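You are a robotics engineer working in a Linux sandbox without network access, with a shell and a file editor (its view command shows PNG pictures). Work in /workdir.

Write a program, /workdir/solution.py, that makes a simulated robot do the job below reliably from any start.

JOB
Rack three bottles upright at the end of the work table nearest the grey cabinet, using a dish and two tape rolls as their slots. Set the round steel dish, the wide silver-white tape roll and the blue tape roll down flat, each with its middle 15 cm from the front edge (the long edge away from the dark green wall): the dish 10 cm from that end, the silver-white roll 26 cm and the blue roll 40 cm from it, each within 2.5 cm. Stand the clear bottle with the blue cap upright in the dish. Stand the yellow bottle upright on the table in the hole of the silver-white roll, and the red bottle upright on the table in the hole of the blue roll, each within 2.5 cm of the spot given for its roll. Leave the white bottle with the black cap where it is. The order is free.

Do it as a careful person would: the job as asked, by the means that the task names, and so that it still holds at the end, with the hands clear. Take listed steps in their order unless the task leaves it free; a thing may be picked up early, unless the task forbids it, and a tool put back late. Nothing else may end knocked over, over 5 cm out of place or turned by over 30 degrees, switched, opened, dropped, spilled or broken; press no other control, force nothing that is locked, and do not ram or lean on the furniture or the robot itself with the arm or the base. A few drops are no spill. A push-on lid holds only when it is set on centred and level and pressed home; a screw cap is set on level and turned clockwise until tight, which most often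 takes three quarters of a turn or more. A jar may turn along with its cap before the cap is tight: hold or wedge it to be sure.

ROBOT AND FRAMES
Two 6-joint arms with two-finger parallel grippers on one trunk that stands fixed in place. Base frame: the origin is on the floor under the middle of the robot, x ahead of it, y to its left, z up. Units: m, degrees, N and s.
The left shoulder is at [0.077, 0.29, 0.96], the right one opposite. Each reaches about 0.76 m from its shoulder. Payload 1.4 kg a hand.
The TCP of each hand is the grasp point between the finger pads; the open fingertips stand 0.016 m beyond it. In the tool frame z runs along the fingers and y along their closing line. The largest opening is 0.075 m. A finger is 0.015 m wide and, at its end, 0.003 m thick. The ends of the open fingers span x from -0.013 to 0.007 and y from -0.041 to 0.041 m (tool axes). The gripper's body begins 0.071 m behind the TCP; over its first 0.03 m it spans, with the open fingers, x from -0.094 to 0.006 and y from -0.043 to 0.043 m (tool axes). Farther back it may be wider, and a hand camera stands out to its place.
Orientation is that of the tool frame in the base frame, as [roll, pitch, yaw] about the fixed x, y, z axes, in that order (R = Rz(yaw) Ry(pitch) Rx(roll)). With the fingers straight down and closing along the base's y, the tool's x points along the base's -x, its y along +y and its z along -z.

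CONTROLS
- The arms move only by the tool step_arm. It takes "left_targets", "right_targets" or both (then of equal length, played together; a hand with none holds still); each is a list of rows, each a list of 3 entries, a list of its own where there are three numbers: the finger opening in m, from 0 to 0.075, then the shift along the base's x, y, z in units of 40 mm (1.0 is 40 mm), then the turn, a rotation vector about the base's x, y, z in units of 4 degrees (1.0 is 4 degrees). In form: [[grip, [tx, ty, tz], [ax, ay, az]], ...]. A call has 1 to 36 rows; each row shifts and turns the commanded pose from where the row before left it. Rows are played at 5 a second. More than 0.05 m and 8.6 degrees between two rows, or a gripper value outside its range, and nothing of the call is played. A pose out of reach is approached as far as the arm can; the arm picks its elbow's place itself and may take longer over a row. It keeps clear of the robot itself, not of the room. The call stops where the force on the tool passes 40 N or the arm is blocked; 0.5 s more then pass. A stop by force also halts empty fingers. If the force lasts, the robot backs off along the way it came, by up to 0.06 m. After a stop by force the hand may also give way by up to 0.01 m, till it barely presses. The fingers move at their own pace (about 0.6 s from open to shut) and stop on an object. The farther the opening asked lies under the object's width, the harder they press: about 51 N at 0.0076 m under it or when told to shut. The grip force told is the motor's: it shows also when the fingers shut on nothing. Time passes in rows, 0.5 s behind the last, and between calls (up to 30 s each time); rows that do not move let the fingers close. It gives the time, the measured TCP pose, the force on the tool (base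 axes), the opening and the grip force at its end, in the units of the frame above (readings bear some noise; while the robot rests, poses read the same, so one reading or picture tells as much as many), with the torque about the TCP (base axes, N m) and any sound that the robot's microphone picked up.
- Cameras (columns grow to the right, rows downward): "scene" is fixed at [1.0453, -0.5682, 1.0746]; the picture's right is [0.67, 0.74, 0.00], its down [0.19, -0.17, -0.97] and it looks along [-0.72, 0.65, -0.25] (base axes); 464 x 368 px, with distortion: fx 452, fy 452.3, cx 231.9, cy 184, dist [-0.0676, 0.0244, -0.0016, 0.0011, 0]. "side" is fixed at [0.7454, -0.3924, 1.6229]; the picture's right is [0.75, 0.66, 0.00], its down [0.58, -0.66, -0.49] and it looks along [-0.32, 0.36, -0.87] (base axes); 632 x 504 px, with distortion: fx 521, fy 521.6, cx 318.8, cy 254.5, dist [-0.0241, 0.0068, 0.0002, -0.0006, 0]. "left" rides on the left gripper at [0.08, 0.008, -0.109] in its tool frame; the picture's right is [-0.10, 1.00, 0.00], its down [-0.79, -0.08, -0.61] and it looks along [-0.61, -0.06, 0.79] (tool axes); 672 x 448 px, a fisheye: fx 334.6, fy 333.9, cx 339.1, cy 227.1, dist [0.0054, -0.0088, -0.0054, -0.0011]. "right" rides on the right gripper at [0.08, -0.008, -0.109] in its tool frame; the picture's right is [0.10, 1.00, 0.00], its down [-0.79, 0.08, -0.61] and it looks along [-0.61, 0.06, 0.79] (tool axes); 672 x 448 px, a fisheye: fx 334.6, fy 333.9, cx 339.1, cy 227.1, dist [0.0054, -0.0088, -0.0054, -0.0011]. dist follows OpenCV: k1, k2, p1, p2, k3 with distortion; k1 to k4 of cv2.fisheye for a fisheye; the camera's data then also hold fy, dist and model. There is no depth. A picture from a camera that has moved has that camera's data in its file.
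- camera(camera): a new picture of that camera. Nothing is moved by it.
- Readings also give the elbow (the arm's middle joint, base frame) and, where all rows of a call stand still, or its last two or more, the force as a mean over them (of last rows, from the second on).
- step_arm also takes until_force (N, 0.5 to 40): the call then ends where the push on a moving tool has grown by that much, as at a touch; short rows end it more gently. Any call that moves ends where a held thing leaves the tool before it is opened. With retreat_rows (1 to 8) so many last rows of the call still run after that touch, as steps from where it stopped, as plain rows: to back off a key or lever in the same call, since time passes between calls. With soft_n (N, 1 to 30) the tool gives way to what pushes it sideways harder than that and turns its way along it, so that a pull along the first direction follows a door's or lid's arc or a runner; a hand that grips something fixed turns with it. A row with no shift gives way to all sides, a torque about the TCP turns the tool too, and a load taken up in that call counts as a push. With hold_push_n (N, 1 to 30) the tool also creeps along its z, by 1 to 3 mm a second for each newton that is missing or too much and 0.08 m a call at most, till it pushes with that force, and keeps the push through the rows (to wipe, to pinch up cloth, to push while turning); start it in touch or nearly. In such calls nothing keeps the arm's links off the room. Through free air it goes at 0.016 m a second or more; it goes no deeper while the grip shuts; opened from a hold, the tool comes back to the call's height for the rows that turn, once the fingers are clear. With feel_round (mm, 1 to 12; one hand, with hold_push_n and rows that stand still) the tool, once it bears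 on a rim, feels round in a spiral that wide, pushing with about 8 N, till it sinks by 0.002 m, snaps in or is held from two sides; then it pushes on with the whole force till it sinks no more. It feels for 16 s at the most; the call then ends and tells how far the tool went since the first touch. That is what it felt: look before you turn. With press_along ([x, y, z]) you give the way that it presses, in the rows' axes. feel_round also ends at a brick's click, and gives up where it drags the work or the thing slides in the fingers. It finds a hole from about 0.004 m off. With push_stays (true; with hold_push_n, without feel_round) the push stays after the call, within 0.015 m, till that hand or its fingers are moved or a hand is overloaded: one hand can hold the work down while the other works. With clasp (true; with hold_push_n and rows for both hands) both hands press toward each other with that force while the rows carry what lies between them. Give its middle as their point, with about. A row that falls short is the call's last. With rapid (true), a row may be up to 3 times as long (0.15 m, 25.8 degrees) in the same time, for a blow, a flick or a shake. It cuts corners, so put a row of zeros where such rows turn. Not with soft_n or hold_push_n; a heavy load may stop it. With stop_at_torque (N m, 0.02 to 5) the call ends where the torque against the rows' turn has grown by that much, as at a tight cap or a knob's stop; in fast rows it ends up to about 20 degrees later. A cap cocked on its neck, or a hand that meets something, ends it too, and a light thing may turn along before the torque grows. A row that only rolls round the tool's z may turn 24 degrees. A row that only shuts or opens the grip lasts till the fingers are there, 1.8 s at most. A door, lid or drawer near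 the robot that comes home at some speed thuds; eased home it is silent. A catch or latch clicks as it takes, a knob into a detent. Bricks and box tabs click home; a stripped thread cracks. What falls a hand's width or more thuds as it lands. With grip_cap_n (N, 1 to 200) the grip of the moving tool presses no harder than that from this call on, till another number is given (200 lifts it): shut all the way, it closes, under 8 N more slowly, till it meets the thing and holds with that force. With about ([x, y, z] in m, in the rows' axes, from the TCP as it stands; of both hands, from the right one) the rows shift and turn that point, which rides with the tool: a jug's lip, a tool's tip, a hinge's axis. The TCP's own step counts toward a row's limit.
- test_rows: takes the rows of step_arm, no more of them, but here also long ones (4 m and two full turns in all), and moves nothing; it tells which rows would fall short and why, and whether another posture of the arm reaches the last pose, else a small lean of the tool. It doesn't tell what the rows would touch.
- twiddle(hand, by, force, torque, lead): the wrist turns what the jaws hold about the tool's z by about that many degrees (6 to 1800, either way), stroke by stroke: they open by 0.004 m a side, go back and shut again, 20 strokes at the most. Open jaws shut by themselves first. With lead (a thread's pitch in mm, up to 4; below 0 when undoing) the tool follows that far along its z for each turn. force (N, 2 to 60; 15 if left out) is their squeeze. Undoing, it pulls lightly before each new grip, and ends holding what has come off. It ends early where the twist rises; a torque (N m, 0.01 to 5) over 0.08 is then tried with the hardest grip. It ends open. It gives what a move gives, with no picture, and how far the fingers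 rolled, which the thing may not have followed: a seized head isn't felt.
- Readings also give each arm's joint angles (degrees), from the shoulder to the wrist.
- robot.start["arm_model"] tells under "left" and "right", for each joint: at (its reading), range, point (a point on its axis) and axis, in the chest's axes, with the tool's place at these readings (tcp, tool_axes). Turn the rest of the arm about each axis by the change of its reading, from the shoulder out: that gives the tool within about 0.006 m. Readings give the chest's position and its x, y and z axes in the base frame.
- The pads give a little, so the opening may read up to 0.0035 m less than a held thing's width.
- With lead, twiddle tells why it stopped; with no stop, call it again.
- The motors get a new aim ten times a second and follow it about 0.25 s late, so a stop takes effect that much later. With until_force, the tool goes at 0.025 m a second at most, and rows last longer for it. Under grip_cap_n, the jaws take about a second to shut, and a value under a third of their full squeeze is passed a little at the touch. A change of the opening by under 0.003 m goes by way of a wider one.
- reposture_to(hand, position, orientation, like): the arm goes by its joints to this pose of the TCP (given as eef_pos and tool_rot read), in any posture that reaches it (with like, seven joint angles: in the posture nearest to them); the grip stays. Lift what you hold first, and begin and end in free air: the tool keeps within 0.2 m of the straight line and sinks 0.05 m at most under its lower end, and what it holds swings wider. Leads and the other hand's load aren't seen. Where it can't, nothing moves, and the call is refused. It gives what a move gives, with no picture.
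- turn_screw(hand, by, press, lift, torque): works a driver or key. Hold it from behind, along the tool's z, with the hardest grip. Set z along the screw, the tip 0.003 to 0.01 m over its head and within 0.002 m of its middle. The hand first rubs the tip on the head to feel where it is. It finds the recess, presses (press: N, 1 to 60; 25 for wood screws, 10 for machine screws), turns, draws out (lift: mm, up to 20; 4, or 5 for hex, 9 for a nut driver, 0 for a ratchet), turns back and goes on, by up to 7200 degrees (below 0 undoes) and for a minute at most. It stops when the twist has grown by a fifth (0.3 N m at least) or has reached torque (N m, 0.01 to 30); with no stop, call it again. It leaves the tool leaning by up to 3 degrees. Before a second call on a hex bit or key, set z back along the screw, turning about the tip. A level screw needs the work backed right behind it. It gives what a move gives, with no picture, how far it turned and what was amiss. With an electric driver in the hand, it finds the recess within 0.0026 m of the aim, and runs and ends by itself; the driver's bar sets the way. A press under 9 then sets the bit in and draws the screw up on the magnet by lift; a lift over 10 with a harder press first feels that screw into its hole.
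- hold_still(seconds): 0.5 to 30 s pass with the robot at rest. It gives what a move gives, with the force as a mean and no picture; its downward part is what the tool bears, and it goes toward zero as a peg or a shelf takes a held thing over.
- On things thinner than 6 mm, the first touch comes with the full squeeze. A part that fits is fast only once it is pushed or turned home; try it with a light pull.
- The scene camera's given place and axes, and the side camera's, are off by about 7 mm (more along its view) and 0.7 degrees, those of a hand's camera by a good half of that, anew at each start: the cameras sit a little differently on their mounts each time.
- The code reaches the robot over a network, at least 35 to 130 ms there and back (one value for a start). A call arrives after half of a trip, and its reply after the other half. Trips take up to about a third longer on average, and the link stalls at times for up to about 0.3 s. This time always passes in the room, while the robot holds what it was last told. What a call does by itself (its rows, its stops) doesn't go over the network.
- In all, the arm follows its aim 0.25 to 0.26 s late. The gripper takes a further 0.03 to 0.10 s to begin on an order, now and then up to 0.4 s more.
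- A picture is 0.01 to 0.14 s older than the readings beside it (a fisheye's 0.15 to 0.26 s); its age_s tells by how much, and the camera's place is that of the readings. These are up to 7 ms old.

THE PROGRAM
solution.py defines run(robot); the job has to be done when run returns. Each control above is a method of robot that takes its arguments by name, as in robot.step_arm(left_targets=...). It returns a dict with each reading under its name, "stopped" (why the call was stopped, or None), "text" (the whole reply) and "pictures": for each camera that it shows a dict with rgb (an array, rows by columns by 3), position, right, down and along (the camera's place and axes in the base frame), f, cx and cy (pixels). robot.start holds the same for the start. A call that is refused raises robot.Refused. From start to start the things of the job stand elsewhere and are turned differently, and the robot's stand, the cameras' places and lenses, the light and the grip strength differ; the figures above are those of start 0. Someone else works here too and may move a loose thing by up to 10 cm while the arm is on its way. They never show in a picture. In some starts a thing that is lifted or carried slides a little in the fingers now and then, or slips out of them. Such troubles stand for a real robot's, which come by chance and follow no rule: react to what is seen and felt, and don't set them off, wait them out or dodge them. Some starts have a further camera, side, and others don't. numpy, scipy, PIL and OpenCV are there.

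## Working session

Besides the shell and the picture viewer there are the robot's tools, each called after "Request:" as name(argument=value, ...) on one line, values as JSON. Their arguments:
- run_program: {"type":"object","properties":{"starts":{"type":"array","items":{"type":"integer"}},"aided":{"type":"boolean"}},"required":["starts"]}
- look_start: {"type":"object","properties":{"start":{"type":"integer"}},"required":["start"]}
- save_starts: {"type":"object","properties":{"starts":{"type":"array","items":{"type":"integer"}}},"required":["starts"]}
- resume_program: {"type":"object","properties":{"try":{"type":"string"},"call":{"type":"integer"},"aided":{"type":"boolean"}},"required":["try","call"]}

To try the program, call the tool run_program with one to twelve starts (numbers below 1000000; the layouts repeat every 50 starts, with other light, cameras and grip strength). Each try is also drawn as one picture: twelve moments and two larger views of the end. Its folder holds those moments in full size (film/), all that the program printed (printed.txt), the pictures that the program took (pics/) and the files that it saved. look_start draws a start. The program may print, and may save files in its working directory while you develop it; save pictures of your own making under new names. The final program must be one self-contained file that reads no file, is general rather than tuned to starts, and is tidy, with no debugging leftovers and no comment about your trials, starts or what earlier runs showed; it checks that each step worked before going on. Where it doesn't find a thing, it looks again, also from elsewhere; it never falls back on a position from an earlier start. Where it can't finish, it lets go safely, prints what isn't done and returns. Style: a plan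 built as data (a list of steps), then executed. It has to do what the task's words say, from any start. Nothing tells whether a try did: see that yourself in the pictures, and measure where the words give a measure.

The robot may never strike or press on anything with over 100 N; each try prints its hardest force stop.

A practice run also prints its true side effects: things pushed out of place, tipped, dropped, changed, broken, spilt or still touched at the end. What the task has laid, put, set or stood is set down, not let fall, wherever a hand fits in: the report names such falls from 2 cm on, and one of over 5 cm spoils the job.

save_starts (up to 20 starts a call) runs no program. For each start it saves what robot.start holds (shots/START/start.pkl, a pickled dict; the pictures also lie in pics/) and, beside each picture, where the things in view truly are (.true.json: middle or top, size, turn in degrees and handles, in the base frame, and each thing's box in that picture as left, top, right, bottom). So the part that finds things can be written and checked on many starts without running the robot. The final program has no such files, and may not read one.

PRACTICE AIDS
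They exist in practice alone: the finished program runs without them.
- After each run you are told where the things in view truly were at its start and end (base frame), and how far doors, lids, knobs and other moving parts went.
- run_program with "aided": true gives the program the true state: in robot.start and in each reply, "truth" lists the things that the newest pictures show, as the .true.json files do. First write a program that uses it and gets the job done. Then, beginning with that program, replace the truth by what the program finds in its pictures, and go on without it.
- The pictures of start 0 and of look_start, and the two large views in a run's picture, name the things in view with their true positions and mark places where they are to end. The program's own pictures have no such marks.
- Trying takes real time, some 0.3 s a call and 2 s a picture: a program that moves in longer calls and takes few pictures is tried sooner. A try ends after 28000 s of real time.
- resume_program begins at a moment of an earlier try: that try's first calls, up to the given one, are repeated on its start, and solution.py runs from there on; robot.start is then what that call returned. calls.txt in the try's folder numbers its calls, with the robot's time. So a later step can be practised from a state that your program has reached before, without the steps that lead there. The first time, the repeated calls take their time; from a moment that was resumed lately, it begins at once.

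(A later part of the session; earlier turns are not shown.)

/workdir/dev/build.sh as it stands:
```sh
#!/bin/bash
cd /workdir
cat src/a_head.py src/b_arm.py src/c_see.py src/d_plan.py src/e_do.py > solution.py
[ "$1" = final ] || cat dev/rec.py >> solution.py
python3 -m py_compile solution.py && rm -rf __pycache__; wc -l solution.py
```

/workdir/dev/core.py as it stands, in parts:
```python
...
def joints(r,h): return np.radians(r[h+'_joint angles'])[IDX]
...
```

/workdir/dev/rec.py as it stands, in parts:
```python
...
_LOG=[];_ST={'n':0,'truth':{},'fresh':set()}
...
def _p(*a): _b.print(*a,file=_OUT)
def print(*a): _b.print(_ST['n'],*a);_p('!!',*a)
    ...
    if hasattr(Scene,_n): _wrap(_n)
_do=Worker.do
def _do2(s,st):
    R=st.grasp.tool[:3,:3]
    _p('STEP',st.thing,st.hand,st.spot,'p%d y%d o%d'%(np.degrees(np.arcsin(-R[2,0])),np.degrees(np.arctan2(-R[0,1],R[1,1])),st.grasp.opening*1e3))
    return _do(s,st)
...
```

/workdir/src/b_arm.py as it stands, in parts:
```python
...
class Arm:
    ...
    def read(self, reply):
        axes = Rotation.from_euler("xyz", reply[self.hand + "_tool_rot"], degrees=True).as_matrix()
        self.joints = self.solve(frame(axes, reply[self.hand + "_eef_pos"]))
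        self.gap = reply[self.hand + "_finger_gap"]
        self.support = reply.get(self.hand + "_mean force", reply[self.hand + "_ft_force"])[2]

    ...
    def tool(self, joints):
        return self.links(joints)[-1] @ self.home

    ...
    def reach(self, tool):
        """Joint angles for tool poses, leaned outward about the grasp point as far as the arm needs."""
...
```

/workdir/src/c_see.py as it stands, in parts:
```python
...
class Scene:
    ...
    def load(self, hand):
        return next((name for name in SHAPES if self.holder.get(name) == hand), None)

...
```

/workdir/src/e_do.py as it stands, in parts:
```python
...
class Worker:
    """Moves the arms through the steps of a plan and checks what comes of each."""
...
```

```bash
        raise Upset(f"the {hand} hand has no clear way")
    return tools[best]


# ---------------------------------------------------------------- doing

class Worker:
    """Moves the arms through the steps of a plan and checks what comes of each."""

    def __init__(self, robot):
        self.robot = robot
        self.arms = {hand: Arm(hand, robot.start) for hand in HANDS}
        self.scene = Scene(self.arms, robot.start["pictures"])
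        self.bare_support = 0.0    # the upward force read by an empty hand that has come down in free air
        self.fixed_cameras = [camera for camera in robot.start["pictures"] if camera not in HANDS]
        for camera in (*self.fixed_cameras, *HANDS):
            self.scene.observe(camera, robot.start["pictures"][camera])

    # -- moving

    def play(self, hand, rows, **options):
        """Play rows of (shift, turn) as far as the arm can follow them, then let it come to rest."""
        rows = [[self.arms[hand].grip, (step / 0.04).tolist(), (twist / (4 * DEG)).tolist()]
                for step, twist in [*rows, *np.zeros((3, 2, 3))]]
        for first in range(0, len(rows), 36):
            reply = self.robot.step_arm(**{hand + "_targets": rows[first:first + 36]}, **options)
            for arm in self.arms.values():
                arm.read(reply)
            if reply["stopped"] or any("out of reach" in key for key in reply):
                self.arms[hand].lag = np.zeros(6)
                break
        if reply["stopped"]:
            raise Upset(f"the {hand} arm {reply['stopped']}")

    def follow(self, hand, poses, pace, **options):
        """Go through true tool poses at pace (m a row), starting and ending gently."""
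        arm = self.arms[hand]
        joints = np.vstack([arm.joints, arm.reach(poses[1:]) - arm.bias])
        tools = arm.tool(joints)
        lengths = np.maximum(norm(np.diff(tools[:, :3, 3], axis=0), axis=1),
                             0.3 * norm(turn_between(tools[:-1], tools[1:]), axis=1))
        progress = np.r_[0, np.cumsum(lengths + 1e-9)]
        count = int(progress[-1] / pace) + 3
        speed = np.minimum(np.minimum(np.arange(count) + 1, count - np.arange(count)), 3)
        marks = np.r_[0, np.cumsum(speed)] / speed.sum() * progress[-1]
        aims = arm.lead(np.transpose([np.interp(marks, progress, joint) for joint in joints.T]))
        self.play(hand, zip(np.diff(aims[:, :3, 3], axis=0), turn_between(aims[:-1], aims[1:])), **options)

    def height_over(self, hand, pose):
        return self.scene.tool(hand)[2, 3] - pose[2, 3]

    def travel(self, hand, goal, lowest=TABLE_HEIGHT):
        for _ in range(3):
            self.follow(hand, route(self.scene, hand, goal, lowest), 0.02 if self.scene.load(hand) else 0.03)
            if max(apart(self.scene.tool(hand), goal), abs(self.height_over(hand, goal))) < 0.03:
                return
        raise Upset(f"the {hand} hand does not get where it is sent")

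    def slide(self, hand, goal, **options):
        self.follow(hand, straight(self.scene.tool(hand), goal), 0.012, **options)

    def centre(self, hand, goal, tolerance):
        """Go level to above a pose, again and again while the soft joints lag behind."""
        for _ in range(3):
            here = self.scene.tool(hand)
            if apart(here, goal) > tolerance or norm(turn_between(here, goal)) > 2.5 * DEG:
                self.slide(hand, shift(self.height_over(hand, goal) * Z) @ goal)
            if apart(self.scene.tool(hand), goal) < tolerance:
                return
        if apart(self.scene.tool(hand), goal) > tolerance + 0.006:
            raise Upset(f"the {hand} hand does not get over its mark")

    def sink(self, hand, goal, tolerance):
        for _ in range(3):
            if self.height_over(hand, goal) < tolerance:
                return
            self.slide(hand, goal, until_force=25)
            if self.arms[hand].support > 7:
                break
        if self.height_over(hand, goal) > tolerance + 0.005:
            raise Upset(f"the {hand} hand does not get down")

    def touch_down(self, hand, goal):
        """Lower a load by small steps until the table has taken its weight over."""
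        self.sink(hand, goal, 0.004)
        for _ in range(6):
            if self.arms[hand].support > self.bare_support + 0.8:
                break
            self.slide(hand, shift(-0.003 * Z) @ self.scene.tool(hand))

    def rise(self, hand, height):
        goal = shift(height * Z) @ self.scene.tool(hand)
        for _ in range(3):
            if self.height_over(hand, goal) < 0:
                self.slide(hand, shift(0.012 * Z) @ goal)

    def park(self, hand):
        if apart(self.scene.tool(hand), PARKED[hand]) > 0.05:
            self.travel(hand, PARKED[hand], CRUISE)

    def bring(self, hand, goal, opening):
        """Take an empty hand over the table, with the other one out of its way."""
        self.park(HANDS[hand == "left"])
        self.arms[hand].grip = opening
        self.travel(hand, goal, CRUISE)

    def set_grip(self, hand, opening):
        self.arms[hand].grip = opening
        self.play(hand, [])

    def let_go(self, hand, opening):
        """Open by degrees, so that neither finger drags the thing along."""
        name, gap = self.scene.load(hand), self.arms[hand].gap
        if name:
            self.scene.release(name)
        for width in (gap + 0.004, gap + 0.01, opening):
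            self.set_grip(hand, min(width, WIDE_OPEN))

    # -- looking

    def look(self, *cameras):
        for camera in cameras:
            self.scene.observe(camera, self.robot.camera(camera=camera)["pictures"][camera])

    def survey(self):
        """Look over the table, and from more and more places while something is not found."""
        for hand, pose in LOOKOUTS:
            self.bring(hand, pose, WIDE_OPEN)
            self.look(*self.fixed_cameras, hand)
            if "table" in self.scene.pose and not self.scene.missing:
                return
        if "table" not in self.scene.pose:
            raise Upset("the corner of the table is not to be seen")

    def expect(self, name, pose, tolerance):
        """The last picture has to show the thing at this pose."""
        seen = self.scene.place(name)
        turned = norm(seen[:3, 2] - pose[:3, 2]) > 12 * DEG
        if self.scene.sightings[name].match < Scene.DOUBTED or apart(seen, pose) > tolerance or turned:
            raise Upset(f"the {name} is not seen where it was expected")

    def expect_room(self, name, tool, opening):
        others = {other: pose for other, pose in self.scene.layout().items() if other != name}
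        if clearance(tool, gripper_balls(opening), others) < LEAST_CLEARANCE / 2:
            raise Upset(f"there is no room for the hand beside the {name}")

    def holds(self, hand):
        return self.arms[hand].grip == 0 and self.arms[hand].gap > 0.001

    def clear_of(self, name):
        """The height of the grasp point at which the fingers are clear over a thing."""
        return carry(self.scene.place(name), SHAPES[name].shell)[:, 2].max() + 0.04

    # -- one step

    def pick(self, name, hand, grasp):
        scene, arm, planned = self.scene, self.arms[hand], self.scene.place(name)

        def target(height=0.0):
            return shift(height * Z) @ scene.place(name) @ grasp.tool

        def look_again():
            self.look(hand)
            self.expect(name, planned, 0.02)
            self.expect_room(name, target(), grasp.opening)

        self.bring(hand, lookout_before(target()), grasp.opening)
        look_again()
        self.travel(hand, target(self.clear_of(name) - target()[2, 3]))
        look_again()
        self.centre(hand, target(), min(0.005, (grasp.opening - grasp.width) / 4))
        self.sink(hand, target(0.006), 0.012)
        look_again()
        self.sink(hand, target(), 0.002)
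        self.bare_support = np.clip(arm.support, 1.2, 2.5)
        self.centre(hand, target(), 0.003)
        self.set_grip(hand, 0.0)
        width = arm.gap
        if not self.holds(hand) or abs(width - grasp.width) > 0.008:
            self.let_go(hand, grasp.opening)
            raise Upset(f"the fingers did not get hold of the {name}")
        scene.take(name, hand)
        gripped = inv(scene.pose[name])
        self.rise(hand, 0.012)
        self.look("scene", hand)
        slid = self.height_over(hand, scene.place(name) @ gripped) > 0.0065 or arm.gap < width - 0.0008
        if slid or not self.holds(hand) or scene.sightings[name].match < Scene.GONE:
            raise Upset(f"the {name} does not sit well in the fingers")

    def place(self, name, hand, spot):
        scene, slot = self.scene, slot_at(name, spot)
        opening = min(self.arms[hand].gap + 0.034, WIDE_OPEN)
        spin = SPINS[setting_down(scene, hand, spot, opening).argmin()]

        def destination():
            return scene.standing(name, scene.pose[slot][:2, 3]) if slot else pose_at(scene, name, spot)

        def target(height=0.0):
            return shift(height * Z) @ destination() @ spin @ inv(scene.pose[name])

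        def check():
            if not self.holds(hand):
                raise Upset(f"the {name} has slipped out")
            if slot in scene.missing or not vacant(name, spot, spots_of(scene)):
                raise Upset(f"the place for the {name} is not ready")
            self.expect_room(name, target(), opening)

        check()
        self.travel(hand, target(0.03 + (SHAPES[slot].height - SHAPES[slot].floor if slot else 0)))
        self.look(hand)
        check()
        self.centre(hand, target(), 0.005)
        self.sink(hand, target(0.012), 0.012)
        self.look(hand)
        check()
        self.centre(hand, target(), 0.004)
        self.touch_down(hand, target())
        self.let_go(hand, opening)
        self.look(hand)
        self.rise(hand, self.clear_of(name) - scene.tool(hand)[2, 3])
        self.look(hand)
        self.expect(name, destination(), leeway(name))

    def do(self, step):
        missing = set(self.scene.missing)
        self.pick(step.thing, step.hand, step.grasp)
        self.place(step.thing, step.hand, step.spot)
        for name in self.scene.missing - missing:
            raise Upset(f"the {name} is no longer where it was")

    def clear_hands(self):
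        """Set down what a hand still holds, and raise the hands from the table."""
        for hand in HANDS:
            name = self.scene.load(hand)
            if name and self.holds(hand):
                self.look(hand)
                self.place(name, hand, refuge(self.scene, hand))
            elif name:
                self.scene.lose(name)
            self.rise(hand, CRUISE - 0.03 - self.scene.tool(hand)[2, 3])

    def give_up(self):
        """Lower what a hand holds until it rests on whatever is under it, let go and draw back."""
        for hand, arm in self.arms.items():
            for _ in range(30 if self.holds(hand) else 0):
                if arm.support < 5:
                    self.slide(hand, shift(-0.01 * Z) @ self.scene.tool(hand))
            self.let_go(hand, arm.gap + 0.02)
            self.rise(hand, CRUISE - self.scene.tool(hand)[2, 3])


ROUNDS = 16


def run(robot):
    worker, failures = Worker(robot), []
    for _ in range(ROUNDS):
        step = None
        try:
            worker.clear_hands()
            worker.survey()
            plan = make_plan(worker.scene, failures)
            if not plan:
                break
            for step in plan:
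                worker.do(step)
        except (Upset, robot.Refused) as upset:
            print("Planning again:", upset)
            failures += [step] if step else []
    else:
        for ending in (worker.clear_hands, worker.give_up):
            with suppress(Upset, robot.Refused):
                ending()
    spots = spots_of(worker.scene)
    left = unfinished({name: spots[name] for name in worker.scene.known() if name in spots})
    print("Not done: " + ", ".join(left) if left else "All three bottles are racked.")
E
sed -i 's/^from collections import namedtuple/from collections import namedtuple\nfrom contextlib import suppress/' src/a_head.py
sed -i 's/make_plan(sc)/make_plan(sc,[])/; s/goal_of(st.thing)/GOALS[st.thing]/; s/str(st.spot)/str(st.spot[:2])/' dev/p2.py
sed -i "s/h+'_finger_gap':s.g\[h\]/h+'_finger_gap':s.g[h],h+'_ft_force':[0,0,4]/" dev/fake.py
export OMP_NUM_THREADS=1 OPENBLAS_NUM_THREADS=1; python3 dev/p2.py "range(36)" | sed 's/ o[0-9]*//g' | cut -c1-200; python3 dev/fake.py "range(0,36,3)"
```

```text
0 0.5s 7 dis/l[p18 y15] cle/l[p19 y-14] sil/r(0.2, 0.42)[p29 y59] sil/l[p29 y-30] yel/l[p10 y-30] blu/r[p19 y0] red/l[p29 y-45]
1 0.5s 6 dis/l[p9 y15] cle/l[p19 y-30] sil/r[p40 y-15] yel/l[p10 y-45] blu/r[p10 y15] red/l[p19 y-59]
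2 0.4s 6 dis/l[p36 y-45] cle/l[p19 y-30] sil/l[p40 y-45] yel/l[p10 y-30] blu/r[p19 y0] red/l[p10 y-59]
3 0.1s 6 dis/l[p9 y-15] cle/l[p10 y-30] sil/r[p29 y-30] yel/l[p10 y-45] blu/r[p10 y0] red/r[p10 y29]
4 0.3s 6 dis/l[p0 y15] cle/l[p19 y-14] sil/r[p40 y15] yel/l[p10 y-30] blu/r[p10 y0] red/r[p19 y29]
5 0.1s 6 dis/l[p9 y15] cle/l[p19 y-30] sil/r[p40 y-15] yel/l[p10 y-45] blu/r[p10 y15] red/r[p19 y29]
6 0.3s 6 dis/l[p27 y-30] cle/l[p19 y-14] sil/l[p40 y-59] yel/l[p10 y-30] blu/r[p19 y14] red/l[p10 y-45]
7 0.2s 6 dis/l[p9 y15] cle/l[p19 y-14] sil/l[p40 y-59] yel/l[p10 y-30] blu/r[p29 y15] red/l[p29 y-45]
8 0.1s 6 dis/l[p18 y-30] cle/l[p10 y-30] sil/l[p29 y-59] yel/l[p10 y-15] blu/r[p10 y0] red/l[p10 y-59]
9 0.5s 6 dis/l[p0 y15] cle/l[p19 y-30] sil/r[p40 y15] yel/l[p10 y-45] blu/r[p10 y0] red/l[p19 y-45]
10 0.1s 6 dis/l[p36 y-45] cle/l[p19 y-30] sil/r[p40 y-15] yel/l[p10 y-45] blu/r[p10 y15] red/l[p19 y-59]
11 0.3s 7 dis/r(0.2, 0.46)[p27 y45] dis/l[p27 y-30] cle/l[p19 y-30] sil/l[p40 y-45] yel/l[p19 y-90] blu/r[p19 y14] red/l[p10 y-45]
12 0.1s 6 dis/l[p18 y-15] cle/l[p19 y-14] sil/r[p40 y15] yel/l[p10 y-75] blu/r[p10 y0] red/l[p19 y-45]
13 0.2s 6 dis/l[p27 y-15] cle/l[p19 y-30] sil/r[p29 y-30] yel/l[p20 y-75] blu/r[p10 y0] red/r[p19 y14]
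14 0.3s 6 dis/l[p18 y-15] cle/l[p19 y-30] sil/l[p30 y-75] yel/l[p10 y-75] blu/r[p19 y0] red/l[p10 y-45]
15 0.1s 6 dis/l[p9 y15] cle/l[p19 y-30] sil/r[p40 y29] yel/l[p10 y-45] blu/r[p10 y0] red/l[p19 y-59]
16 0.5s 7 dis/l[p27 y-15] cle/l[p19 y-14] sil/r(0.2, 0.5)[p19 y14] sil/l[p40 y-59] yel/l[p20 y-75] blu/r[p19 y0] red/l[p19 y-45]
17 0.7s 7 dis/l[p36 y-30] cle/l[p19 y-30] sil/r(0.2, 0.42)[p40 y-15] sil/l[p29 y-30] yel/l[p19 y-45] blu/r[p19 y14] red/l[p29 y-45]
18 0.1s 6 dis/l[p27 y-15] cle/l[p19 y-14] sil/l[p40 y-59] yel/l[p10 y-59] blu/r[p29 y15] red/l[p29 y-45]
19 0.2s 6 dis/l[p36 y-45] cle/l[p19 y-14] sil/l[p40 y-75] yel/l[p10 y-45] blu/r[p10 y0] red/r[p19 y29]
20 0.2s 6 dis/l[p9 y15] cle/l[p19 y-14] sil/l[p40 y-59] yel/l[p10 y-30] blu/r[p19 y14] red/l[p19 y-45]
21 0.2s 6 dis/l[p0 y0] cle/l[p19 y-30] sil/l[p40 y-59] yel/l[p10 y-75] blu/r[p19 y0] red/l[p10 y-45]
22 0.5s 7 dis/l[p36 y-45] cle/l[p19 y-30] sil/r(0.17, 0.38)[p29 y-15] sil/l[p19 y-30] yel/l[p10 y-45] blu/r[p19 y0] red/l[p29 y-45]
23 0.3s 6 dis/l[p9 y0] cle/l[p19 y-14] sil/r[p40 y15] yel/l[p19 y-45] blu/r[p10 y0] red/r[p19 y29]
24 0.3s 6 dis/l[p36 y-45] cle/l[p19 y-30] sil/r[p40 y15] yel/l[p19 y-59] blu/r[p10 y0] red/l[p19 y-45]
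25 0.1s 6 dis/l[p36 y-45] cle/l[p10 y-30] sil/r[p19 y14] yel/l[p10 y-45] blu/r[p10 y0] red/r[p10 y29]
26 0.2s 6 dis/l[p9 y-15] cle/l[p10 y-30] sil/l[p29 y-59] yel/l[p20 y-75] blu/r[p10 y0] red/l[p10 y-59]
27 0.5s 7 sil/r(0.17, 0.34)[p40 y15] sil/l[p10 y15] yel/l[p10 y-30] dis/l[p27 y0] blu/r[p19 y0] cle/l[p19 y-14] red/l[p19 y-45]
28 0.6s 6 dis/l[p18 y-15] cle/l[p19 y-30] sil/r[p40 y-15] yel/l[p10 y-90] blu/r[p10 y15] red/r[p19 y29]
29 0.1s 6 dis/l[p27 y-15] cle/l[p19 y-30] sil/r[p40 y-15] yel/l[p19 y-45] blu/r[p10 y-15] red/r[p29 y15]
30 0.1s 6 dis/l[p9 y-120] cle/l[p10 y-30] sil/r[p29 y-30] yel/l[p10 y-45] blu/r[p10 y0] red/r[p10 y29]
31 0.1s 6 dis/l[p27 y-59] cle/l[p10 y-30] sil/r[p29 y15] yel/l[p10 y-90] blu/r[p10 y0] red/r[p10 y45]
32 0.1s 6 dis/l[p18 y-30] cle/l[p10 y-30] sil/r[p29 y15] yel/l[p10 y-30] blu/r[p10 y0] red/l[p10 y-59]
33 0.1s 6 dis/l[p27 y-30] cle/l[p19 y-30] sil/r[p40 y0] yel/l[p10 y-45] blu/r[p10 y15] red/l[p19 y-59]
34 0.1s 6 dis/l[p18 y-15] cle/l[p19 y-14] sil/r[p40 y-15] yel/l[p10 y-45] blu/r[p10 y15] red/r[p19 y29]
35 0.1s 6 dis/l[p0 y29] cle/l[p19 y-14] sil/l[p30 y-75] yel/l[p10 y-15] blu/r[p19 y0] red/l[p10 y-45]
All three bottles are racked.
0 cpu 9.0 calls 118 t 220 worst slack 0.1 {'dis': 111, 'cle': 68, 'sil': 90, 'yel': 95, 'blu': 77, 'red': 62}
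All three bottles are racked.
3 cpu 7.5 calls 110 t 196 worst slack 1.3 {'dis': 76, 'cle': 65, 'sil': 90, 'yel': 93, 'blu': 35, 'red': 55}
All three bottles are racked.
6 cpu 7.0 calls 111 t 196 worst slack 0.5 {'dis': 71, 'cle': 70, 'sil': 128, 'yel': 92, 'blu': 70, 'red': 70}
All three bottles are racked.
9 cpu 7.4 calls 121 t 209 worst slack 0.4 {'dis': 65, 'cle': 66, 'sil': 111, 'yel': 92, 'blu': 70, 'red': 72}
All three bottles are racked.
12 cpu 6.9 calls 110 t 199 worst slack 1.1 {'dis': 75, 'cle': 71, 'sil': 89, 'yel': 95, 'blu': 53, 'red': 72}
All three bottles are racked.
15 cpu 7.0 calls 115 t 206 worst slack 0.4 {'dis': 95, 'cle': 72, 'sil': 131, 'yel': 92, 'blu': 53, 'red': 57}
All three bottles are racked.
18 cpu 5.8 calls 112 t 198 worst slack -0.9 {'dis': 75, 'cle': 69, 'sil': 156, 'yel': 91, 'blu': 107, 'red': 73}
All three bottles are racked.
21 cpu 6.0 calls 103 t 186 worst slack 0.5 {'dis': 92, 'cle': 72, 'sil': 111, 'yel': 95, 'blu': 70, 'red': 70}
All three bottles are racked.
24 cpu 7.0 calls 118 t 210 worst slack 1.4 {'dis': 56, 'cle': 72, 'sil': 109, 'yel': 95, 'blu': 70, 'red': 72}
All three bottles are racked.
27 cpu 8.9 calls 124 t 220 worst slack 0.9 {'sil': 129, 'yel': 94, 'dis': 95, 'blu': 76, 'cle': 88, 'red': 60}
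All three bottles are racked.
30 cpu 9.7 calls 95 t 179 worst slack 1.4 {'dis': 110, 'cle': 74, 'sil': 90, 'yel': 94, 'blu': 35, 'red': 55}
All three bottles are racked.
33 cpu 9.7 calls 116 t 205 worst slack 1.6 {'dis': 75, 'cle': 71, 'sil': 109, 'yel': 90, 'blu': 33, 'red': 61}
```

```bash
cd /workdir && python3 - <<'E'
s=open('dev/rec.py').read()
s=s.replace("""_do=Worker.do
""","""_follow=Worker.follow
def _follow2(s,hand,poses,pace,**o):
    a=s.arms[hand];q0=a.joints.copy();l0=a.lag.copy();want=a.reach(poses[-1:])[0]-a.bias
    if pace>0.015 and s.scene.load(hand) and _SAB: _SAB(s,hand,poses,pace)
    _follow(s,hand,poses,pace,**o)
    e=(a.tool(a.joints)-a.tool(want))[:3,3]*1e3
    _LOG.append(dict(kind='move',n=_ST['n'],hand=hand,q0=q0,l0=l0,l1=a.lag.copy(),want=want,q=a.joints.copy(),load=s.scene.load(hand),e=e,pace=pace,support=a.support))
    if pace>0.015: _p('        err',e,'top %.0f'%((poses[:,2,3].max()-poses[0,2,3])*1e3))
Worker.follow=_follow2
_SAB=None
_do=Worker.do
""")
s=s.replace("st.hand,st.spot,","st.hand,st.spot[:2],")
open('dev/rec.py','w').write(s)
E
cat > dev/sum.py <<'E'
import sys,glob,pickle,numpy as np,re
for d in sorted(glob.glob('/workdir/runs/%s_*'%sys.argv[1]),key=lambda d:int(d.split('start')[1])):
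    L=pickle.load(open(d+'/log.pkl','rb'));O=[e for e in L if e['kind']=='observe'];T=O[-1]['truth'];out=[]
    if T:
        c=T['table']['centre']
        for n,v in (('dish',.1),('clear bottle',.1),('silver roll',.26),('yellow bottle',.26),('blue roll',.4),('red bottle',.4)):
            p=T[n]['centre'];out.append('%s %d%s'%(n[:3],np.hypot(p[0]-c[0]+.35,p[1]-c[1]-.855+v)*1e3,'/t%d'%T[n]['tilt'] if T[n].get('tilt',0)>2 else ''))
    tr=open(d+'/trace.txt').read()
    print(d.split('/')[-1],'calls',O[-1]['n'],' '.join(out),'short',tr.count('out of reach'),'miss',len(re.findall('MISSING',tr)),'Fmax %.0f'%max(e['support'] for e in L if e['kind']=='move'),[l[3:].replace('Planning again: ','')[:70] for l in tr.split('\n') if l.startswith('!!') and 'racked' not in l])
E
dev/build.sh
```

```text
1592 solution.py
```

Request:
run_program(starts=[14,2,7,9,12,15,16,17], aided=true)

```text
start 14: the program ran to its end; ended at 308 s after 163 calls; force stops 0; side effects: none; picture: runs/008_start14/film.png
truly, at the start (base frame, m): steel parts dish middle [0.515, -0.06, 0.781], turned -90.0 degrees; work table middle [0.83, -0.375, 0.38], turned -90.0 degrees; distilled water bottle middle [0.387, 0.159, 0.844], turned 67.0 degrees; stock parts dish top [0.515, -0.06, 0.774], turned -90.0 degrees; duct tape middle [0.391, -0.214, 0.784], turned 88.0 degrees; guitar polish bottle middle [0.355, 0.049, 0.824], turned -89.0 degrees; masking tape middle [0.53, -0.21, 0.772], turned -90.0 degrees; string cleaner bottle middle [0.374, -0.044, 0.824], turned 37.0 degrees; bottle cap middle [0.387, 0.159, 0.923], turned 67.0 degrees; bottle cap middle [0.355, 0.049, 0.883], turned -89.0 degrees; bottle cap middle [0.374, -0.044, 0.883], turned 37.0 degrees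; bottle cap middle [0.45, -0.33, 0.883], turned -90.0 degrees; fret polish bottle middle [0.45, -0.33, 0.824], turned -90.0 degrees; bench tuner middle [0.66, 0.125, 0.777], turned -82.0 degrees
truly, at the end (base frame, m): steel parts dish middle [0.486, 0.376, 0.781], turned -19.0 degrees; work table middle [0.83, -0.375, 0.38], turned -90.0 degrees; distilled water bottle middle [0.487, 0.376, 0.858], turned 116.0 degrees; stock parts dish top [0.486, 0.376, 0.774], turned -19.0 degrees; duct tape middle [0.483, 0.218, 0.784], turned 134.0 degrees; guitar polish bottle middle [0.483, 0.219, 0.824], turned -29.0 degrees; masking tape middle [0.482, 0.077, 0.772], turned -88.0 degrees; string cleaner bottle middle [0.486, 0.075, 0.824], turned 51.0 degrees; bottle cap middle [0.487, 0.376, 0.937], turned 116.0 degrees; bottle cap middle [0.483, 0.219, 0.883], turned -29.0 degrees; bottle cap middle [0.486, 0.075, 0.883], turned 51.0 degrees; bottle cap middle [0.45, -0.33, 0.883], turned -90.0 degrees; fret polish bottle middle [0.45, -0.33, 0.824], turned -90.0 degrees
truly, parts that move: tuner power button slides from 0 (shut) to 2 (open) mm: -0 at the start, -0 to -0 on the way, -0 at the end; capo lever turns from 0 (shut) to 30 (open) degrees: -0 at the start, -0 to -0 on the way, -0 at the end; winder chuck turns from 0 (shut) to 360 (open) degrees: -0 at the start, -0 to -0 on the way, -0 at the end; sanitiser lid turns from 0 (shut) to 100 (open) degrees: -0 at the start, -0 to -0 on the way, -0 at the end; sanitiser start button slides from 0 (shut) to 1 (open) mm: -0 at the start, -0 to -0 on the way, -0 at the end
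163 All three bottles are racked.

start 2: the program ran to its end; ended at 309 s after 167 calls; force stops 0; side effects: none; picture: runs/008_start2/film.png
truly, at the start (base frame, m): steel parts dish middle [0.515, -0.06, 0.781], turned -90.0 degrees; work table middle [0.83, -0.375, 0.38], turned -90.0 degrees; distilled water bottle middle [0.379, 0.136, 0.844], turned -173.0 degrees; stock parts dish top [0.515, -0.06, 0.774], turned -90.0 degrees; duct tape middle [0.4, -0.2, 0.784], turned -90.0 degrees; guitar polish bottle middle [0.396, 0.055, 0.824], turned 71.0 degrees; masking tape middle [0.53, -0.21, 0.772], turned -90.0 degrees; string cleaner bottle middle [0.355, -0.096, 0.824], turned -143.0 degrees; bottle cap middle [0.379, 0.136, 0.923], turned -173.0 degrees; bottle cap middle [0.396, 0.055, 0.883], turned 71.0 degrees; bottle cap middle [0.355, -0.096, 0.883], turned -143.0 degrees; bottle cap middle [0.45, -0.33, 0.883], turned -90.0 degrees; fret polish bottle middle [0.45, -0.33, 0.824], turned -90.0 degrees; bench tuner middle [0.66, 0.125, 0.777], turned -82.0 degrees; tuner power button middle [0.689, 0.093, 0.795], slid to -0.0 (shut 0.0, open 0.002); old string coil middle [0.68, 0.245, 0.762], turned -90.0 degrees
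truly, at the end (base frame, m): steel parts dish middle [0.485, 0.375, 0.781], turned -6.0 degrees; work table middle [0.83, -0.375, 0.38], turned -90.0 degrees; distilled water bottle middle [0.485, 0.373, 0.858], turned -128.0 degrees; stock parts dish top [0.485, 0.375, 0.774], turned -6.0 degrees; duct tape middle [0.483, 0.217, 0.784], turned -58.0 degrees; guitar polish bottle middle [0.485, 0.217, 0.824], turned 86.0 degrees; masking tape middle [0.486, 0.079, 0.772], turned -59.0 degrees; string cleaner bottle middle [0.489, 0.077, 0.824], turned -113.0 degrees; bottle cap middle [0.485, 0.373, 0.937], turned -128.0 degrees; bottle cap middle [0.485, 0.217, 0.883], turned 86.0 degrees; bottle cap middle [0.45, -0.33, 0.883], turned -90.0 degrees; bottle cap middle [0.489, 0.077, 0.883], turned -113.0 degrees; fret polish bottle middle [0.45, -0.33, 0.824], turned -90.0 degrees; old string coil middle [0.65, 0.345, 0.762], turned -90.0 degrees
truly, parts that move: tuner power button slides from 0 (shut) to 2 (open) mm: -0 at the start, -0 to -0 on the way, -0 at the end; capo lever turns from 0 (shut) to 30 (open) degrees: -0 at the start, -0 to -0 on the way, -0 at the end; winder chuck turns from 0 (shut) to 360 (open) degrees: -0 at the start, -0 to -0 on the way, -0 at the end; sanitiser lid turns from 0 (shut) to 100 (open) degrees: -0 at the start, -0 to -0 on the way, -0 at the end; sanitiser start button slides from 0 (shut) to 1 (open) mm: -0 at the start, -0 to -0 on the way, -0 at the end
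167 All three bottles are racked.

start 7: the program ran to its end; ended at 332 s after 173 calls; force stops 0; side effects: none; picture: runs/008_start7/film.png
truly, at the start (base frame, m): steel parts dish middle [0.565, -0.06, 0.781], turned -90.0 degrees; work table middle [0.88, -0.375, 0.38], turned -90.0 degrees; distilled water bottle middle [0.41, 0.184, 0.844], turned -167.0 degrees; stock parts dish top [0.565, -0.06, 0.774], turned -90.0 degrees; duct tape middle [0.45, -0.2, 0.784], turned -90.0 degrees; guitar polish bottle middle [0.416, 0.081, 0.824], turned -1.0 degrees; masking tape middle [0.58, -0.21, 0.772], turned -90.0 degrees; string cleaner bottle middle [0.445, -0.091, 0.824], turned 161.0 degrees; bottle cap middle [0.41, 0.184, 0.923], turned -168.0 degrees; bottle cap middle [0.416, 0.081, 0.883], turned -1.0 degrees; bottle cap middle [0.5, -0.33, 0.883], turned -90.0 degrees; fret polish bottle middle [0.5, -0.33, 0.824], turned -90.0 degrees; bottle cap middle [0.445, -0.091, 0.883], turned 161.0 degrees
truly, at the end (base frame, m): steel parts dish middle [0.534, 0.375, 0.781], turned -58.0 degrees; work table middle [0.88, -0.375, 0.38], turned -90.0 degrees; distilled water bottle middle [0.537, 0.375, 0.858], turned -139.0 degrees; stock parts dish top [0.534, 0.375, 0.774], turned -58.0 degrees; duct tape middle [0.533, 0.218, 0.784], turned -43.0 degrees; guitar polish bottle middle [0.535, 0.218, 0.824], turned 14.0 degrees; masking tape middle [0.531, 0.083, 0.772], turned -60.0 degrees; string cleaner bottle middle [0.537, 0.08, 0.824], turned 176.0 degrees; bottle cap middle [0.537, 0.375, 0.937], turned -139.0 degrees; bottle cap middle [0.535, 0.218, 0.883], turned 14.0 degrees; bottle cap middle [0.537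, 0.08, 0.883], turned 176.0 degrees; bottle cap middle [0.5, -0.33, 0.883], turned -90.0 degrees; fret polish bottle middle [0.5, -0.33, 0.824], turned -90.0 degrees
truly, parts that move: tuner power button slides from 0 (shut) to 2 (open) mm: -0 at the start, -0 to -0 on the way, -0 at the end; capo lever turns from 0 (shut) to 30 (open) degrees: -0 at the start, -0 to -0 on the way, -0 at the end; winder chuck turns from 0 (shut) to 360 (open) degrees: -0 at the start, -0 to -0 on the way, -0 at the end; sanitiser lid turns from 0 (shut) to 100 (open) degrees: -0 at the start, -0 to -0 on the way, -0 at the end
173 All three bottles are racked.

start 9: the program ran to its end; ended at 353 s after 175 calls; force stops 0; side effects: none; picture: runs/008_start9/film.png
truly, at the start (base frame, m): steel parts dish middle [0.515, -0.11, 0.781], turned -90.0 degrees; work table middle [0.83, -0.425, 0.38], turned -90.0 degrees; distilled water bottle middle [0.37, 0.149, 0.844], turned 38.0 degrees; stock parts dish top [0.515, -0.11, 0.774], turned -90.0 degrees; duct tape middle [0.393, -0.288, 0.784], turned -180.0 degrees; guitar polish bottle middle [0.382, 0.04, 0.824], turned -45.0 degrees; masking tape middle [0.53, -0.26, 0.772], turned -90.0 degrees; string cleaner bottle middle [0.377, -0.092, 0.824], turned 168.0 degrees; bottle cap middle [0.37, 0.149, 0.923], turned 38.0 degrees; bottle cap middle [0.382, 0.04, 0.883], turned -45.0 degrees; bottle cap middle [0.45, -0.38, 0.883], turned -90.0 degrees; fret polish bottle middle [0.45, -0.38, 0.824], turned -90.0 degrees; bottle cap middle [0.377, -0.092, 0.883], turned 168.0 degrees; bench tuner middle [0.66, 0.075, 0.777], turned -82.0 degrees; old string coil middle [0.65, 0.295, 0.762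], turned -90.0 degrees; old string coil middle [0.68, 0.195, 0.762], turned -90.0 degrees
truly, at the end (base frame, m): steel parts dish middle [0.485, 0.328, 0.781], turned -30.0 degrees; work table middle [0.83, -0.425, 0.38], turned -90.0 degrees; distilled water bottle middle [0.486, 0.329, 0.858], turned 70.0 degrees; stock parts dish top [0.485, 0.328, 0.774], turned -30.0 degrees; duct tape middle [0.481, 0.176, 0.784], turned -149.0 degrees; guitar polish bottle middle [0.482, 0.176, 0.824], turned -15.0 degrees; masking tape middle [0.479, 0.031, 0.772], turned -86.0 degrees; string cleaner bottle middle [0.48, 0.029, 0.824], turned -177.0 degrees; bottle cap middle [0.486, 0.329, 0.937], turned 70.0 degrees; bottle cap middle [0.482, 0.176, 0.883], turned -15.0 degrees; bottle cap middle [0.45, -0.38, 0.883], turned -90.0 degrees; bottle cap middle [0.48, 0.029, 0.883], turned -177.0 degrees; fret polish bottle middle [0.45, -0.38, 0.824], turned -90.0 degrees; old string coil middle [0.65, 0.295, 0.762], turned -90.0 degrees
truly, parts that move: tuner power button slides from 0 (shut) to 2 (open) mm: -0 at the start, -0 to -0 on the way, -0 at the end; winder chuck turns from 0 (shut) to 360 (open) degrees: -0 at the start, -0 to -0 on the way, -0 at the end; sanitiser lid turns from 0 (shut) to 100 (open) degrees: -0 at the start, -0 to -0 on the way, -0 at the end; capo lever turns from 0 (shut) to 30 (open) degrees: -0 at the start, -0 to -0 on the way, -0 at the end; sanitiser start button slides from 0 (shut) to 1 (open) mm: -0 at the start, -0 to -0 on the way, -0 at the end
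10 Planning again: the dish is not seen where it was expected
94 Planning again: the clear bottle is no longer where it was
175 All three bottles are racked.

start 12: the program ran to its end; ended at 317 s after 165 calls; force stops 0; side effects: none; picture: runs/008_start12/film.png
truly, at the start (base frame, m): steel parts dish middle [0.509, -0.058, 0.781], turned -95.0 degrees; work table middle [0.83, -0.425, 0.38], turned -90.0 degrees; distilled water bottle middle [0.397, 0.183, 0.844], turned 32.0 degrees; stock parts dish top [0.509, -0.058, 0.774], turned -95.0 degrees; duct tape middle [0.4, -0.25, 0.784], turned -90.0 degrees; guitar polish bottle middle [0.355, 0.007, 0.824], turned -25.0 degrees; masking tape middle [0.53, -0.26, 0.772], turned -90.0 degrees; string cleaner bottle middle [0.376, -0.094, 0.824], turned 31.0 degrees; bottle cap middle [0.397, 0.183, 0.923], turned 32.0 degrees; bottle cap middle [0.376, -0.094, 0.883], turned 31.0 degrees; bottle cap middle [0.355, 0.007, 0.883], turned -25.0 degrees; bottle cap middle [0.45, -0.38, 0.883], turned -90.0 degrees; fret polish bottle middle [0.45, -0.38, 0.824], turned -90.0 degrees; bench tuner middle [0.66, 0.075, 0.777], turned -82.0 degrees; tuner power button middle [0.689, 0.043, 0.795], slid to -0.0 (shut 0.0, open 0.002); old string coil middle [0.68, 0.195, 0.762], turned -90.0 degrees
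truly, at the end (base frame, m): steel parts dish middle [0.489, 0.323, 0.781], turned -33.0 degrees; work table middle [0.83, -0.425, 0.38], turned -90.0 degrees; distilled water bottle middle [0.489, 0.324, 0.858], turned 48.0 degrees; stock parts dish top [0.489, 0.323, 0.774], turned -33.0 degrees; duct tape middle [0.483, 0.173, 0.784], turned -64.0 degrees; guitar polish bottle middle [0.485, 0.173, 0.824], turned 20.0 degrees; masking tape middle [0.48, 0.028, 0.772], turned -79.0 degrees; string cleaner bottle middle [0.479, 0.029, 0.824], turned 46.0 degrees; bottle cap middle [0.489, 0.324, 0.937], turned 48.0 degrees; bottle cap middle [0.485, 0.173, 0.883], turned 20.0 degrees; bottle cap middle [0.45, -0.38, 0.883], turned -90.0 degrees; bottle cap middle [0.479, 0.029, 0.883], turned 46.0 degrees; fret polish bottle middle [0.45, -0.38, 0.824], turned -90.0 degrees; old string coil middle [0.65, 0.295, 0.762], turned -90.0 degrees
truly, parts that move: tuner power button slides from 0 (shut) to 2 (open) mm: -0 at the start, -0 to -0 on the way, -0 at the end; capo lever turns from 0 (shut) to 30 (open) degrees: -0 at the start, -0 to -0 on the way, -0 at the end; winder chuck turns from 0 (shut) to 360 (open) degrees: -0 at the start, -0 to -0 on the way, -0 at the end; sanitiser lid turns from 0 (shut) to 100 (open) degrees: -0 at the start, -0 to -0 on the way, -0 at the end; sanitiser start button slides from 0 (shut) to 1 (open) mm: -0 at the start, -0 to -0 on the way, -0 at the end
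165 All three bottles are racked.

start 15: the program ran to its end; ended at 351 s after 187 calls; force stops 0; side effects: none; picture: runs/008_start15/film.png
truly, at the start (base frame, m): steel parts dish middle [0.515, -0.11, 0.781], turned -90.0 degrees; work table middle [0.83, -0.425, 0.38], turned -90.0 degrees; distilled water bottle middle [0.424, 0.1, 0.844], turned -52.0 degrees; stock parts dish top [0.515, -0.11, 0.774], turned -90.0 degrees; duct tape middle [0.4, -0.25, 0.784], turned -90.0 degrees; guitar polish bottle middle [0.393, 0.011, 0.824], turned -126.0 degrees; masking tape middle [0.53, -0.26, 0.772], turned -90.0 degrees; string cleaner bottle middle [0.361, -0.109, 0.824], turned -21.0 degrees; bottle cap middle [0.424, 0.1, 0.923], turned -52.0 degrees; bottle cap middle [0.393, 0.011, 0.883], turned -126.0 degrees; bottle cap middle [0.45, -0.38, 0.883], turned -90.0 degrees; fret polish bottle middle [0.45, -0.38, 0.824], turned -90.0 degrees; bottle cap middle [0.361, -0.109, 0.883], turned -21.0 degrees; bench tuner middle [0.66, 0.075, 0.777], turned -82.0 degrees; old string coil middle [0.65, 0.295, 0.762], turned -90.0 degrees; old string coil middle [0.68, 0.195, 0.762], turned -90.0 degrees
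truly, at the end (base frame, m): steel parts dish middle [0.482, 0.326, 0.781], turned -58.0 degrees; work table middle [0.83, -0.425, 0.38], turned -90.0 degrees; distilled water bottle middle [0.482, 0.327, 0.858], turned -22.0 degrees; stock parts dish top [0.482, 0.326, 0.774], turned -58.0 degrees; duct tape middle [0.483, 0.174, 0.784], turned -76.0 degrees; guitar polish bottle middle [0.48, 0.175, 0.824], turned -120.0 degrees; masking tape middle [0.481, 0.029, 0.772], turned -88.0 degrees; string cleaner bottle middle [0.481, 0.028, 0.824], turned 8.0 degrees; bottle cap middle [0.482, 0.327, 0.937], turned -22.0 degrees; bottle cap middle [0.48, 0.175, 0.883], turned -120.0 degrees; bottle cap middle [0.45, -0.38, 0.883], turned -90.0 degrees; fret polish bottle middle [0.45, -0.38, 0.824], turned -90.0 degrees; bottle cap middle [0.481, 0.028, 0.883], turned 8.0 degrees; old string coil middle [0.65, 0.295, 0.762], turned -90.0 degrees
truly, parts that move: tuner power button slides from 0 (shut) to 2 (open) mm: -0 at the start, -0 to -0 on the way, -0 at the end; winder chuck turns from 0 (shut) to 360 (open) degrees: -0 at the start, -0 to -0 on the way, -0 at the end; capo lever turns from 0 (shut) to 30 (open) degrees: -0 at the start, -0 to -0 on the way, -0 at the end; sanitiser lid turns from 0 (shut) to 100 (open) degrees: -0 at the start, -0 to -0 on the way, -0 at the end
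101 Planning again: the left arm stopped in row 8 (left hand): the held thing left the tool; the commanded pose is now the measured one
187 All three bottles are racked.

start 16: the program ran to its end; ended at 358 s after 196 calls; force stops 0; side effects: none; picture: runs/008_start16/film.png
truly, at the start (base frame, m): steel parts dish middle [0.558, -0.077, 0.781], turned 172.0 degrees; work table middle [0.88, -0.425, 0.38], turned -90.0 degrees; distilled water bottle middle [0.411, 0.183, 0.844], turned 172.0 degrees; stock parts dish top [0.558, -0.077, 0.774], turned 172.0 degrees; duct tape middle [0.436, -0.284, 0.784], turned 179.0 degrees; guitar polish bottle middle [0.411, -0.035, 0.824], turned 68.0 degrees; masking tape middle [0.579, -0.278, 0.772], turned 97.0 degrees; string cleaner bottle middle [0.409, -0.112, 0.824], turned 38.0 degrees; bottle cap middle [0.411, 0.183, 0.923], turned 172.0 degrees; bottle cap middle [0.409, -0.112, 0.883], turned 38.0 degrees; bottle cap middle [0.411, -0.035, 0.883], turned 68.0 degrees; bottle cap middle [0.5, -0.38, 0.883], turned -90.0 degrees; fret polish bottle middle [0.5, -0.38, 0.824], turned -90.0 degrees
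truly, at the end (base frame, m): steel parts dish middle [0.534, 0.327, 0.781], turned -146.0 degrees; work table middle [0.88, -0.425, 0.38], turned -90.0 degrees; distilled water bottle middle [0.533, 0.325, 0.858], turned -174.0 degrees; stock parts dish top [0.534, 0.327, 0.774], turned -146.0 degrees; duct tape middle [0.532, 0.168, 0.784], turned -91.0 degrees; guitar polish bottle middle [0.535, 0.168, 0.824], turned 128.0 degrees; masking tape middle [0.532, 0.031, 0.772], turned -174.0 degrees; string cleaner bottle middle [0.534, 0.03, 0.824], turned 53.0 degrees; bottle cap middle [0.533, 0.325, 0.937], turned -174.0 degrees; bottle cap middle [0.535, 0.168, 0.883], turned 128.0 degrees; bottle cap middle [0.5, -0.38, 0.883], turned -90.0 degrees; fret polish bottle middle [0.5, -0.38, 0.824], turned -90.0 degrees; bottle cap middle [0.534, 0.03, 0.883], turned 53.0 degrees
truly, parts that move: tuner power button slides from 0 (shut) to 2 (open) mm: -0 at the start, -0 to -0 on the way, -0 at the end; capo lever turns from 0 (shut) to 30 (open) degrees: -0 at the start, -0 to -0 on the way, -0 at the end; winder chuck turns from 0 (shut) to 360 (open) degrees: -0 at the start, -0 to -0 on the way, -0 at the end; sanitiser lid turns from 0 (shut) to 100 (open) degrees: -0 at the start, -0 to -0 on the way, -0 at the end
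196 All three bottles are racked.

start 17: the program ran to its end; ended at 355 s after 193 calls; force stops 0; side effects: none; picture: runs/008_start17/film.png
truly, at the start (base frame, m): steel parts dish middle [0.565, -0.11, 0.781], turned -90.0 degrees; work table middle [0.88, -0.425, 0.38], turned -90.0 degrees; distilled water bottle middle [0.411, 0.055, 0.844], turned -173.0 degrees; stock parts dish top [0.565, -0.11, 0.774], turned -90.0 degrees; duct tape middle [0.444, -0.263, 0.784], turned -3.0 degrees; guitar polish bottle middle [0.417, -0.049, 0.824], turned -127.0 degrees; masking tape middle [0.58, -0.26, 0.772], turned -90.0 degrees; string cleaner bottle middle [0.425, -0.156, 0.824], turned 51.0 degrees; bottle cap middle [0.411, 0.055, 0.923], turned -173.0 degrees; bottle cap middle [0.417, -0.049, 0.883], turned -127.0 degrees; bottle cap middle [0.5, -0.38, 0.883], turned -90.0 degrees; bottle cap middle [0.425, -0.156, 0.883], turned 51.0 degrees; fret polish bottle middle [0.5, -0.38, 0.824], turned -90.0 degrees
truly, at the end (base frame, m): steel parts dish middle [0.533, 0.327, 0.781], turned -105.0 degrees; work table middle [0.88, -0.425, 0.38], turned -90.0 degrees; distilled water bottle middle [0.539, 0.322, 0.858], turned -132.0 degrees; stock parts dish top [0.533, 0.327, 0.774], turned -105.0 degrees; duct tape middle [0.531, 0.168, 0.784], turned 38.0 degrees; guitar polish bottle middle [0.533, 0.169, 0.824], turned -97.0 degrees; masking tape middle [0.533, 0.027, 0.772], turned -34.0 degrees; string cleaner bottle middle [0.538, 0.031, 0.824], turned 66.0 degrees; bottle cap middle [0.539, 0.322, 0.937], turned -132.0 degrees; bottle cap middle [0.533, 0.169, 0.883], turned -97.0 degrees; bottle cap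 middle [0.5, -0.38, 0.883], turned -90.0 degrees; fret polish bottle middle [0.5, -0.38, 0.824], turned -90.0 degrees; bottle cap middle [0.538, 0.031, 0.883], turned 66.0 degrees
truly, parts that move: tuner power button slides from 0 (shut) to 2 (open) mm: -0 at the start, -0 to -0 on the way, -0 at the end; capo lever turns from 0 (shut) to 30 (open) degrees: -0 at the start, -0 to -0 on the way, -0 at the end; winder chuck turns from 0 (shut) to 360 (open) degrees: -0 at the start, -0 to -0 on the way, -0 at the end; sanitiser lid turns from 0 (shut) to 100 (open) degrees: -0 at the start, -0 to -0 on the way, -0 at the end
193 All three bottles are racked.
```

```bash
cd /workdir && ls && ls runs | tail -30 && wc -l src/*.py dev/*.py && export OMP_NUM_THREADS=1 OPENBLAS_NUM_THREADS=1 && python3 dev/sum.py 008
```

```text
dev
pics
runs
shots
solution.py
src
start0
003_start1
004_start0
004_start1
004_start2
004_start3
005_start10
005_start11
005_start12
005_start13
005_start14
005_start2
005_start4
005_start5
005_start6
005_start7
005_start8
005_start9
006_start7
007_start0
007_start1
007_start14
007_start2
008_start12
008_start14
008_start15
008_start16
008_start17
008_start2
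008_start7
008_start9
   255 src/a_head.py
    93 src/b_arm.py
   579 src/c_see.py
   237 src/d_plan.py
   344 src/e_do.py
    17 dev/cam0.py
    11 dev/common.py
   162 dev/core.py
    16 dev/dbg.py
    44 dev/fake.py
    14 dev/mont.py
    16 dev/p1.py
    14 dev/p2.py
    84 dev/rec.py
     8 dev/show.py
     9 dev/sum.py
    15 dev/t1.py
    20 dev/t2.py
    14 dev/t3.py
    44 dev/t4.py
    19 dev/t5.py
    30 dev/t6.py
  2045 total
008_start2 calls 167 dis 7 cle 8 sil 4 yel 5 blu 6 red 9 short 0 miss 0 Fmax 4 []
008_start7 calls 173 dis 6 cle 8 sil 3 yel 5 blu 3 red 7 short 0 miss 0 Fmax 4 []
008_start9 calls 175 dis 5 cle 6 sil 6 yel 6 blu 1 red 0 short 0 miss 8 Fmax 4 ['the dish is not seen where it was expected', 'the clear bottle is no longer where it was']
008_start12 calls 165 dis 11 cle 10 sil 4 yel 5 blu 1 red 1 short 0 miss 1 Fmax 4 []
008_start14 calls 163 dis 7 cle 8 sil 3 yel 3 blu 3 red 7 short 0 miss 0 Fmax 4 []
008_start15 calls 187 dis 4 cle 3 sil 5 yel 5 blu 1 red 2 short 0 miss 1 Fmax 8 ['the left arm stopped in row 8 (left hand): the held thing left the too']
008_start16 calls 196 dis 4 cle 5 sil 2 yel 5 blu 2 red 4 short 0 miss 0 Fmax 4 []
008_start17 calls 193 dis 4 cle 12 sil 2 yel 3 blu 4 red 8 short 0 miss 0 Fmax 4 []
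```

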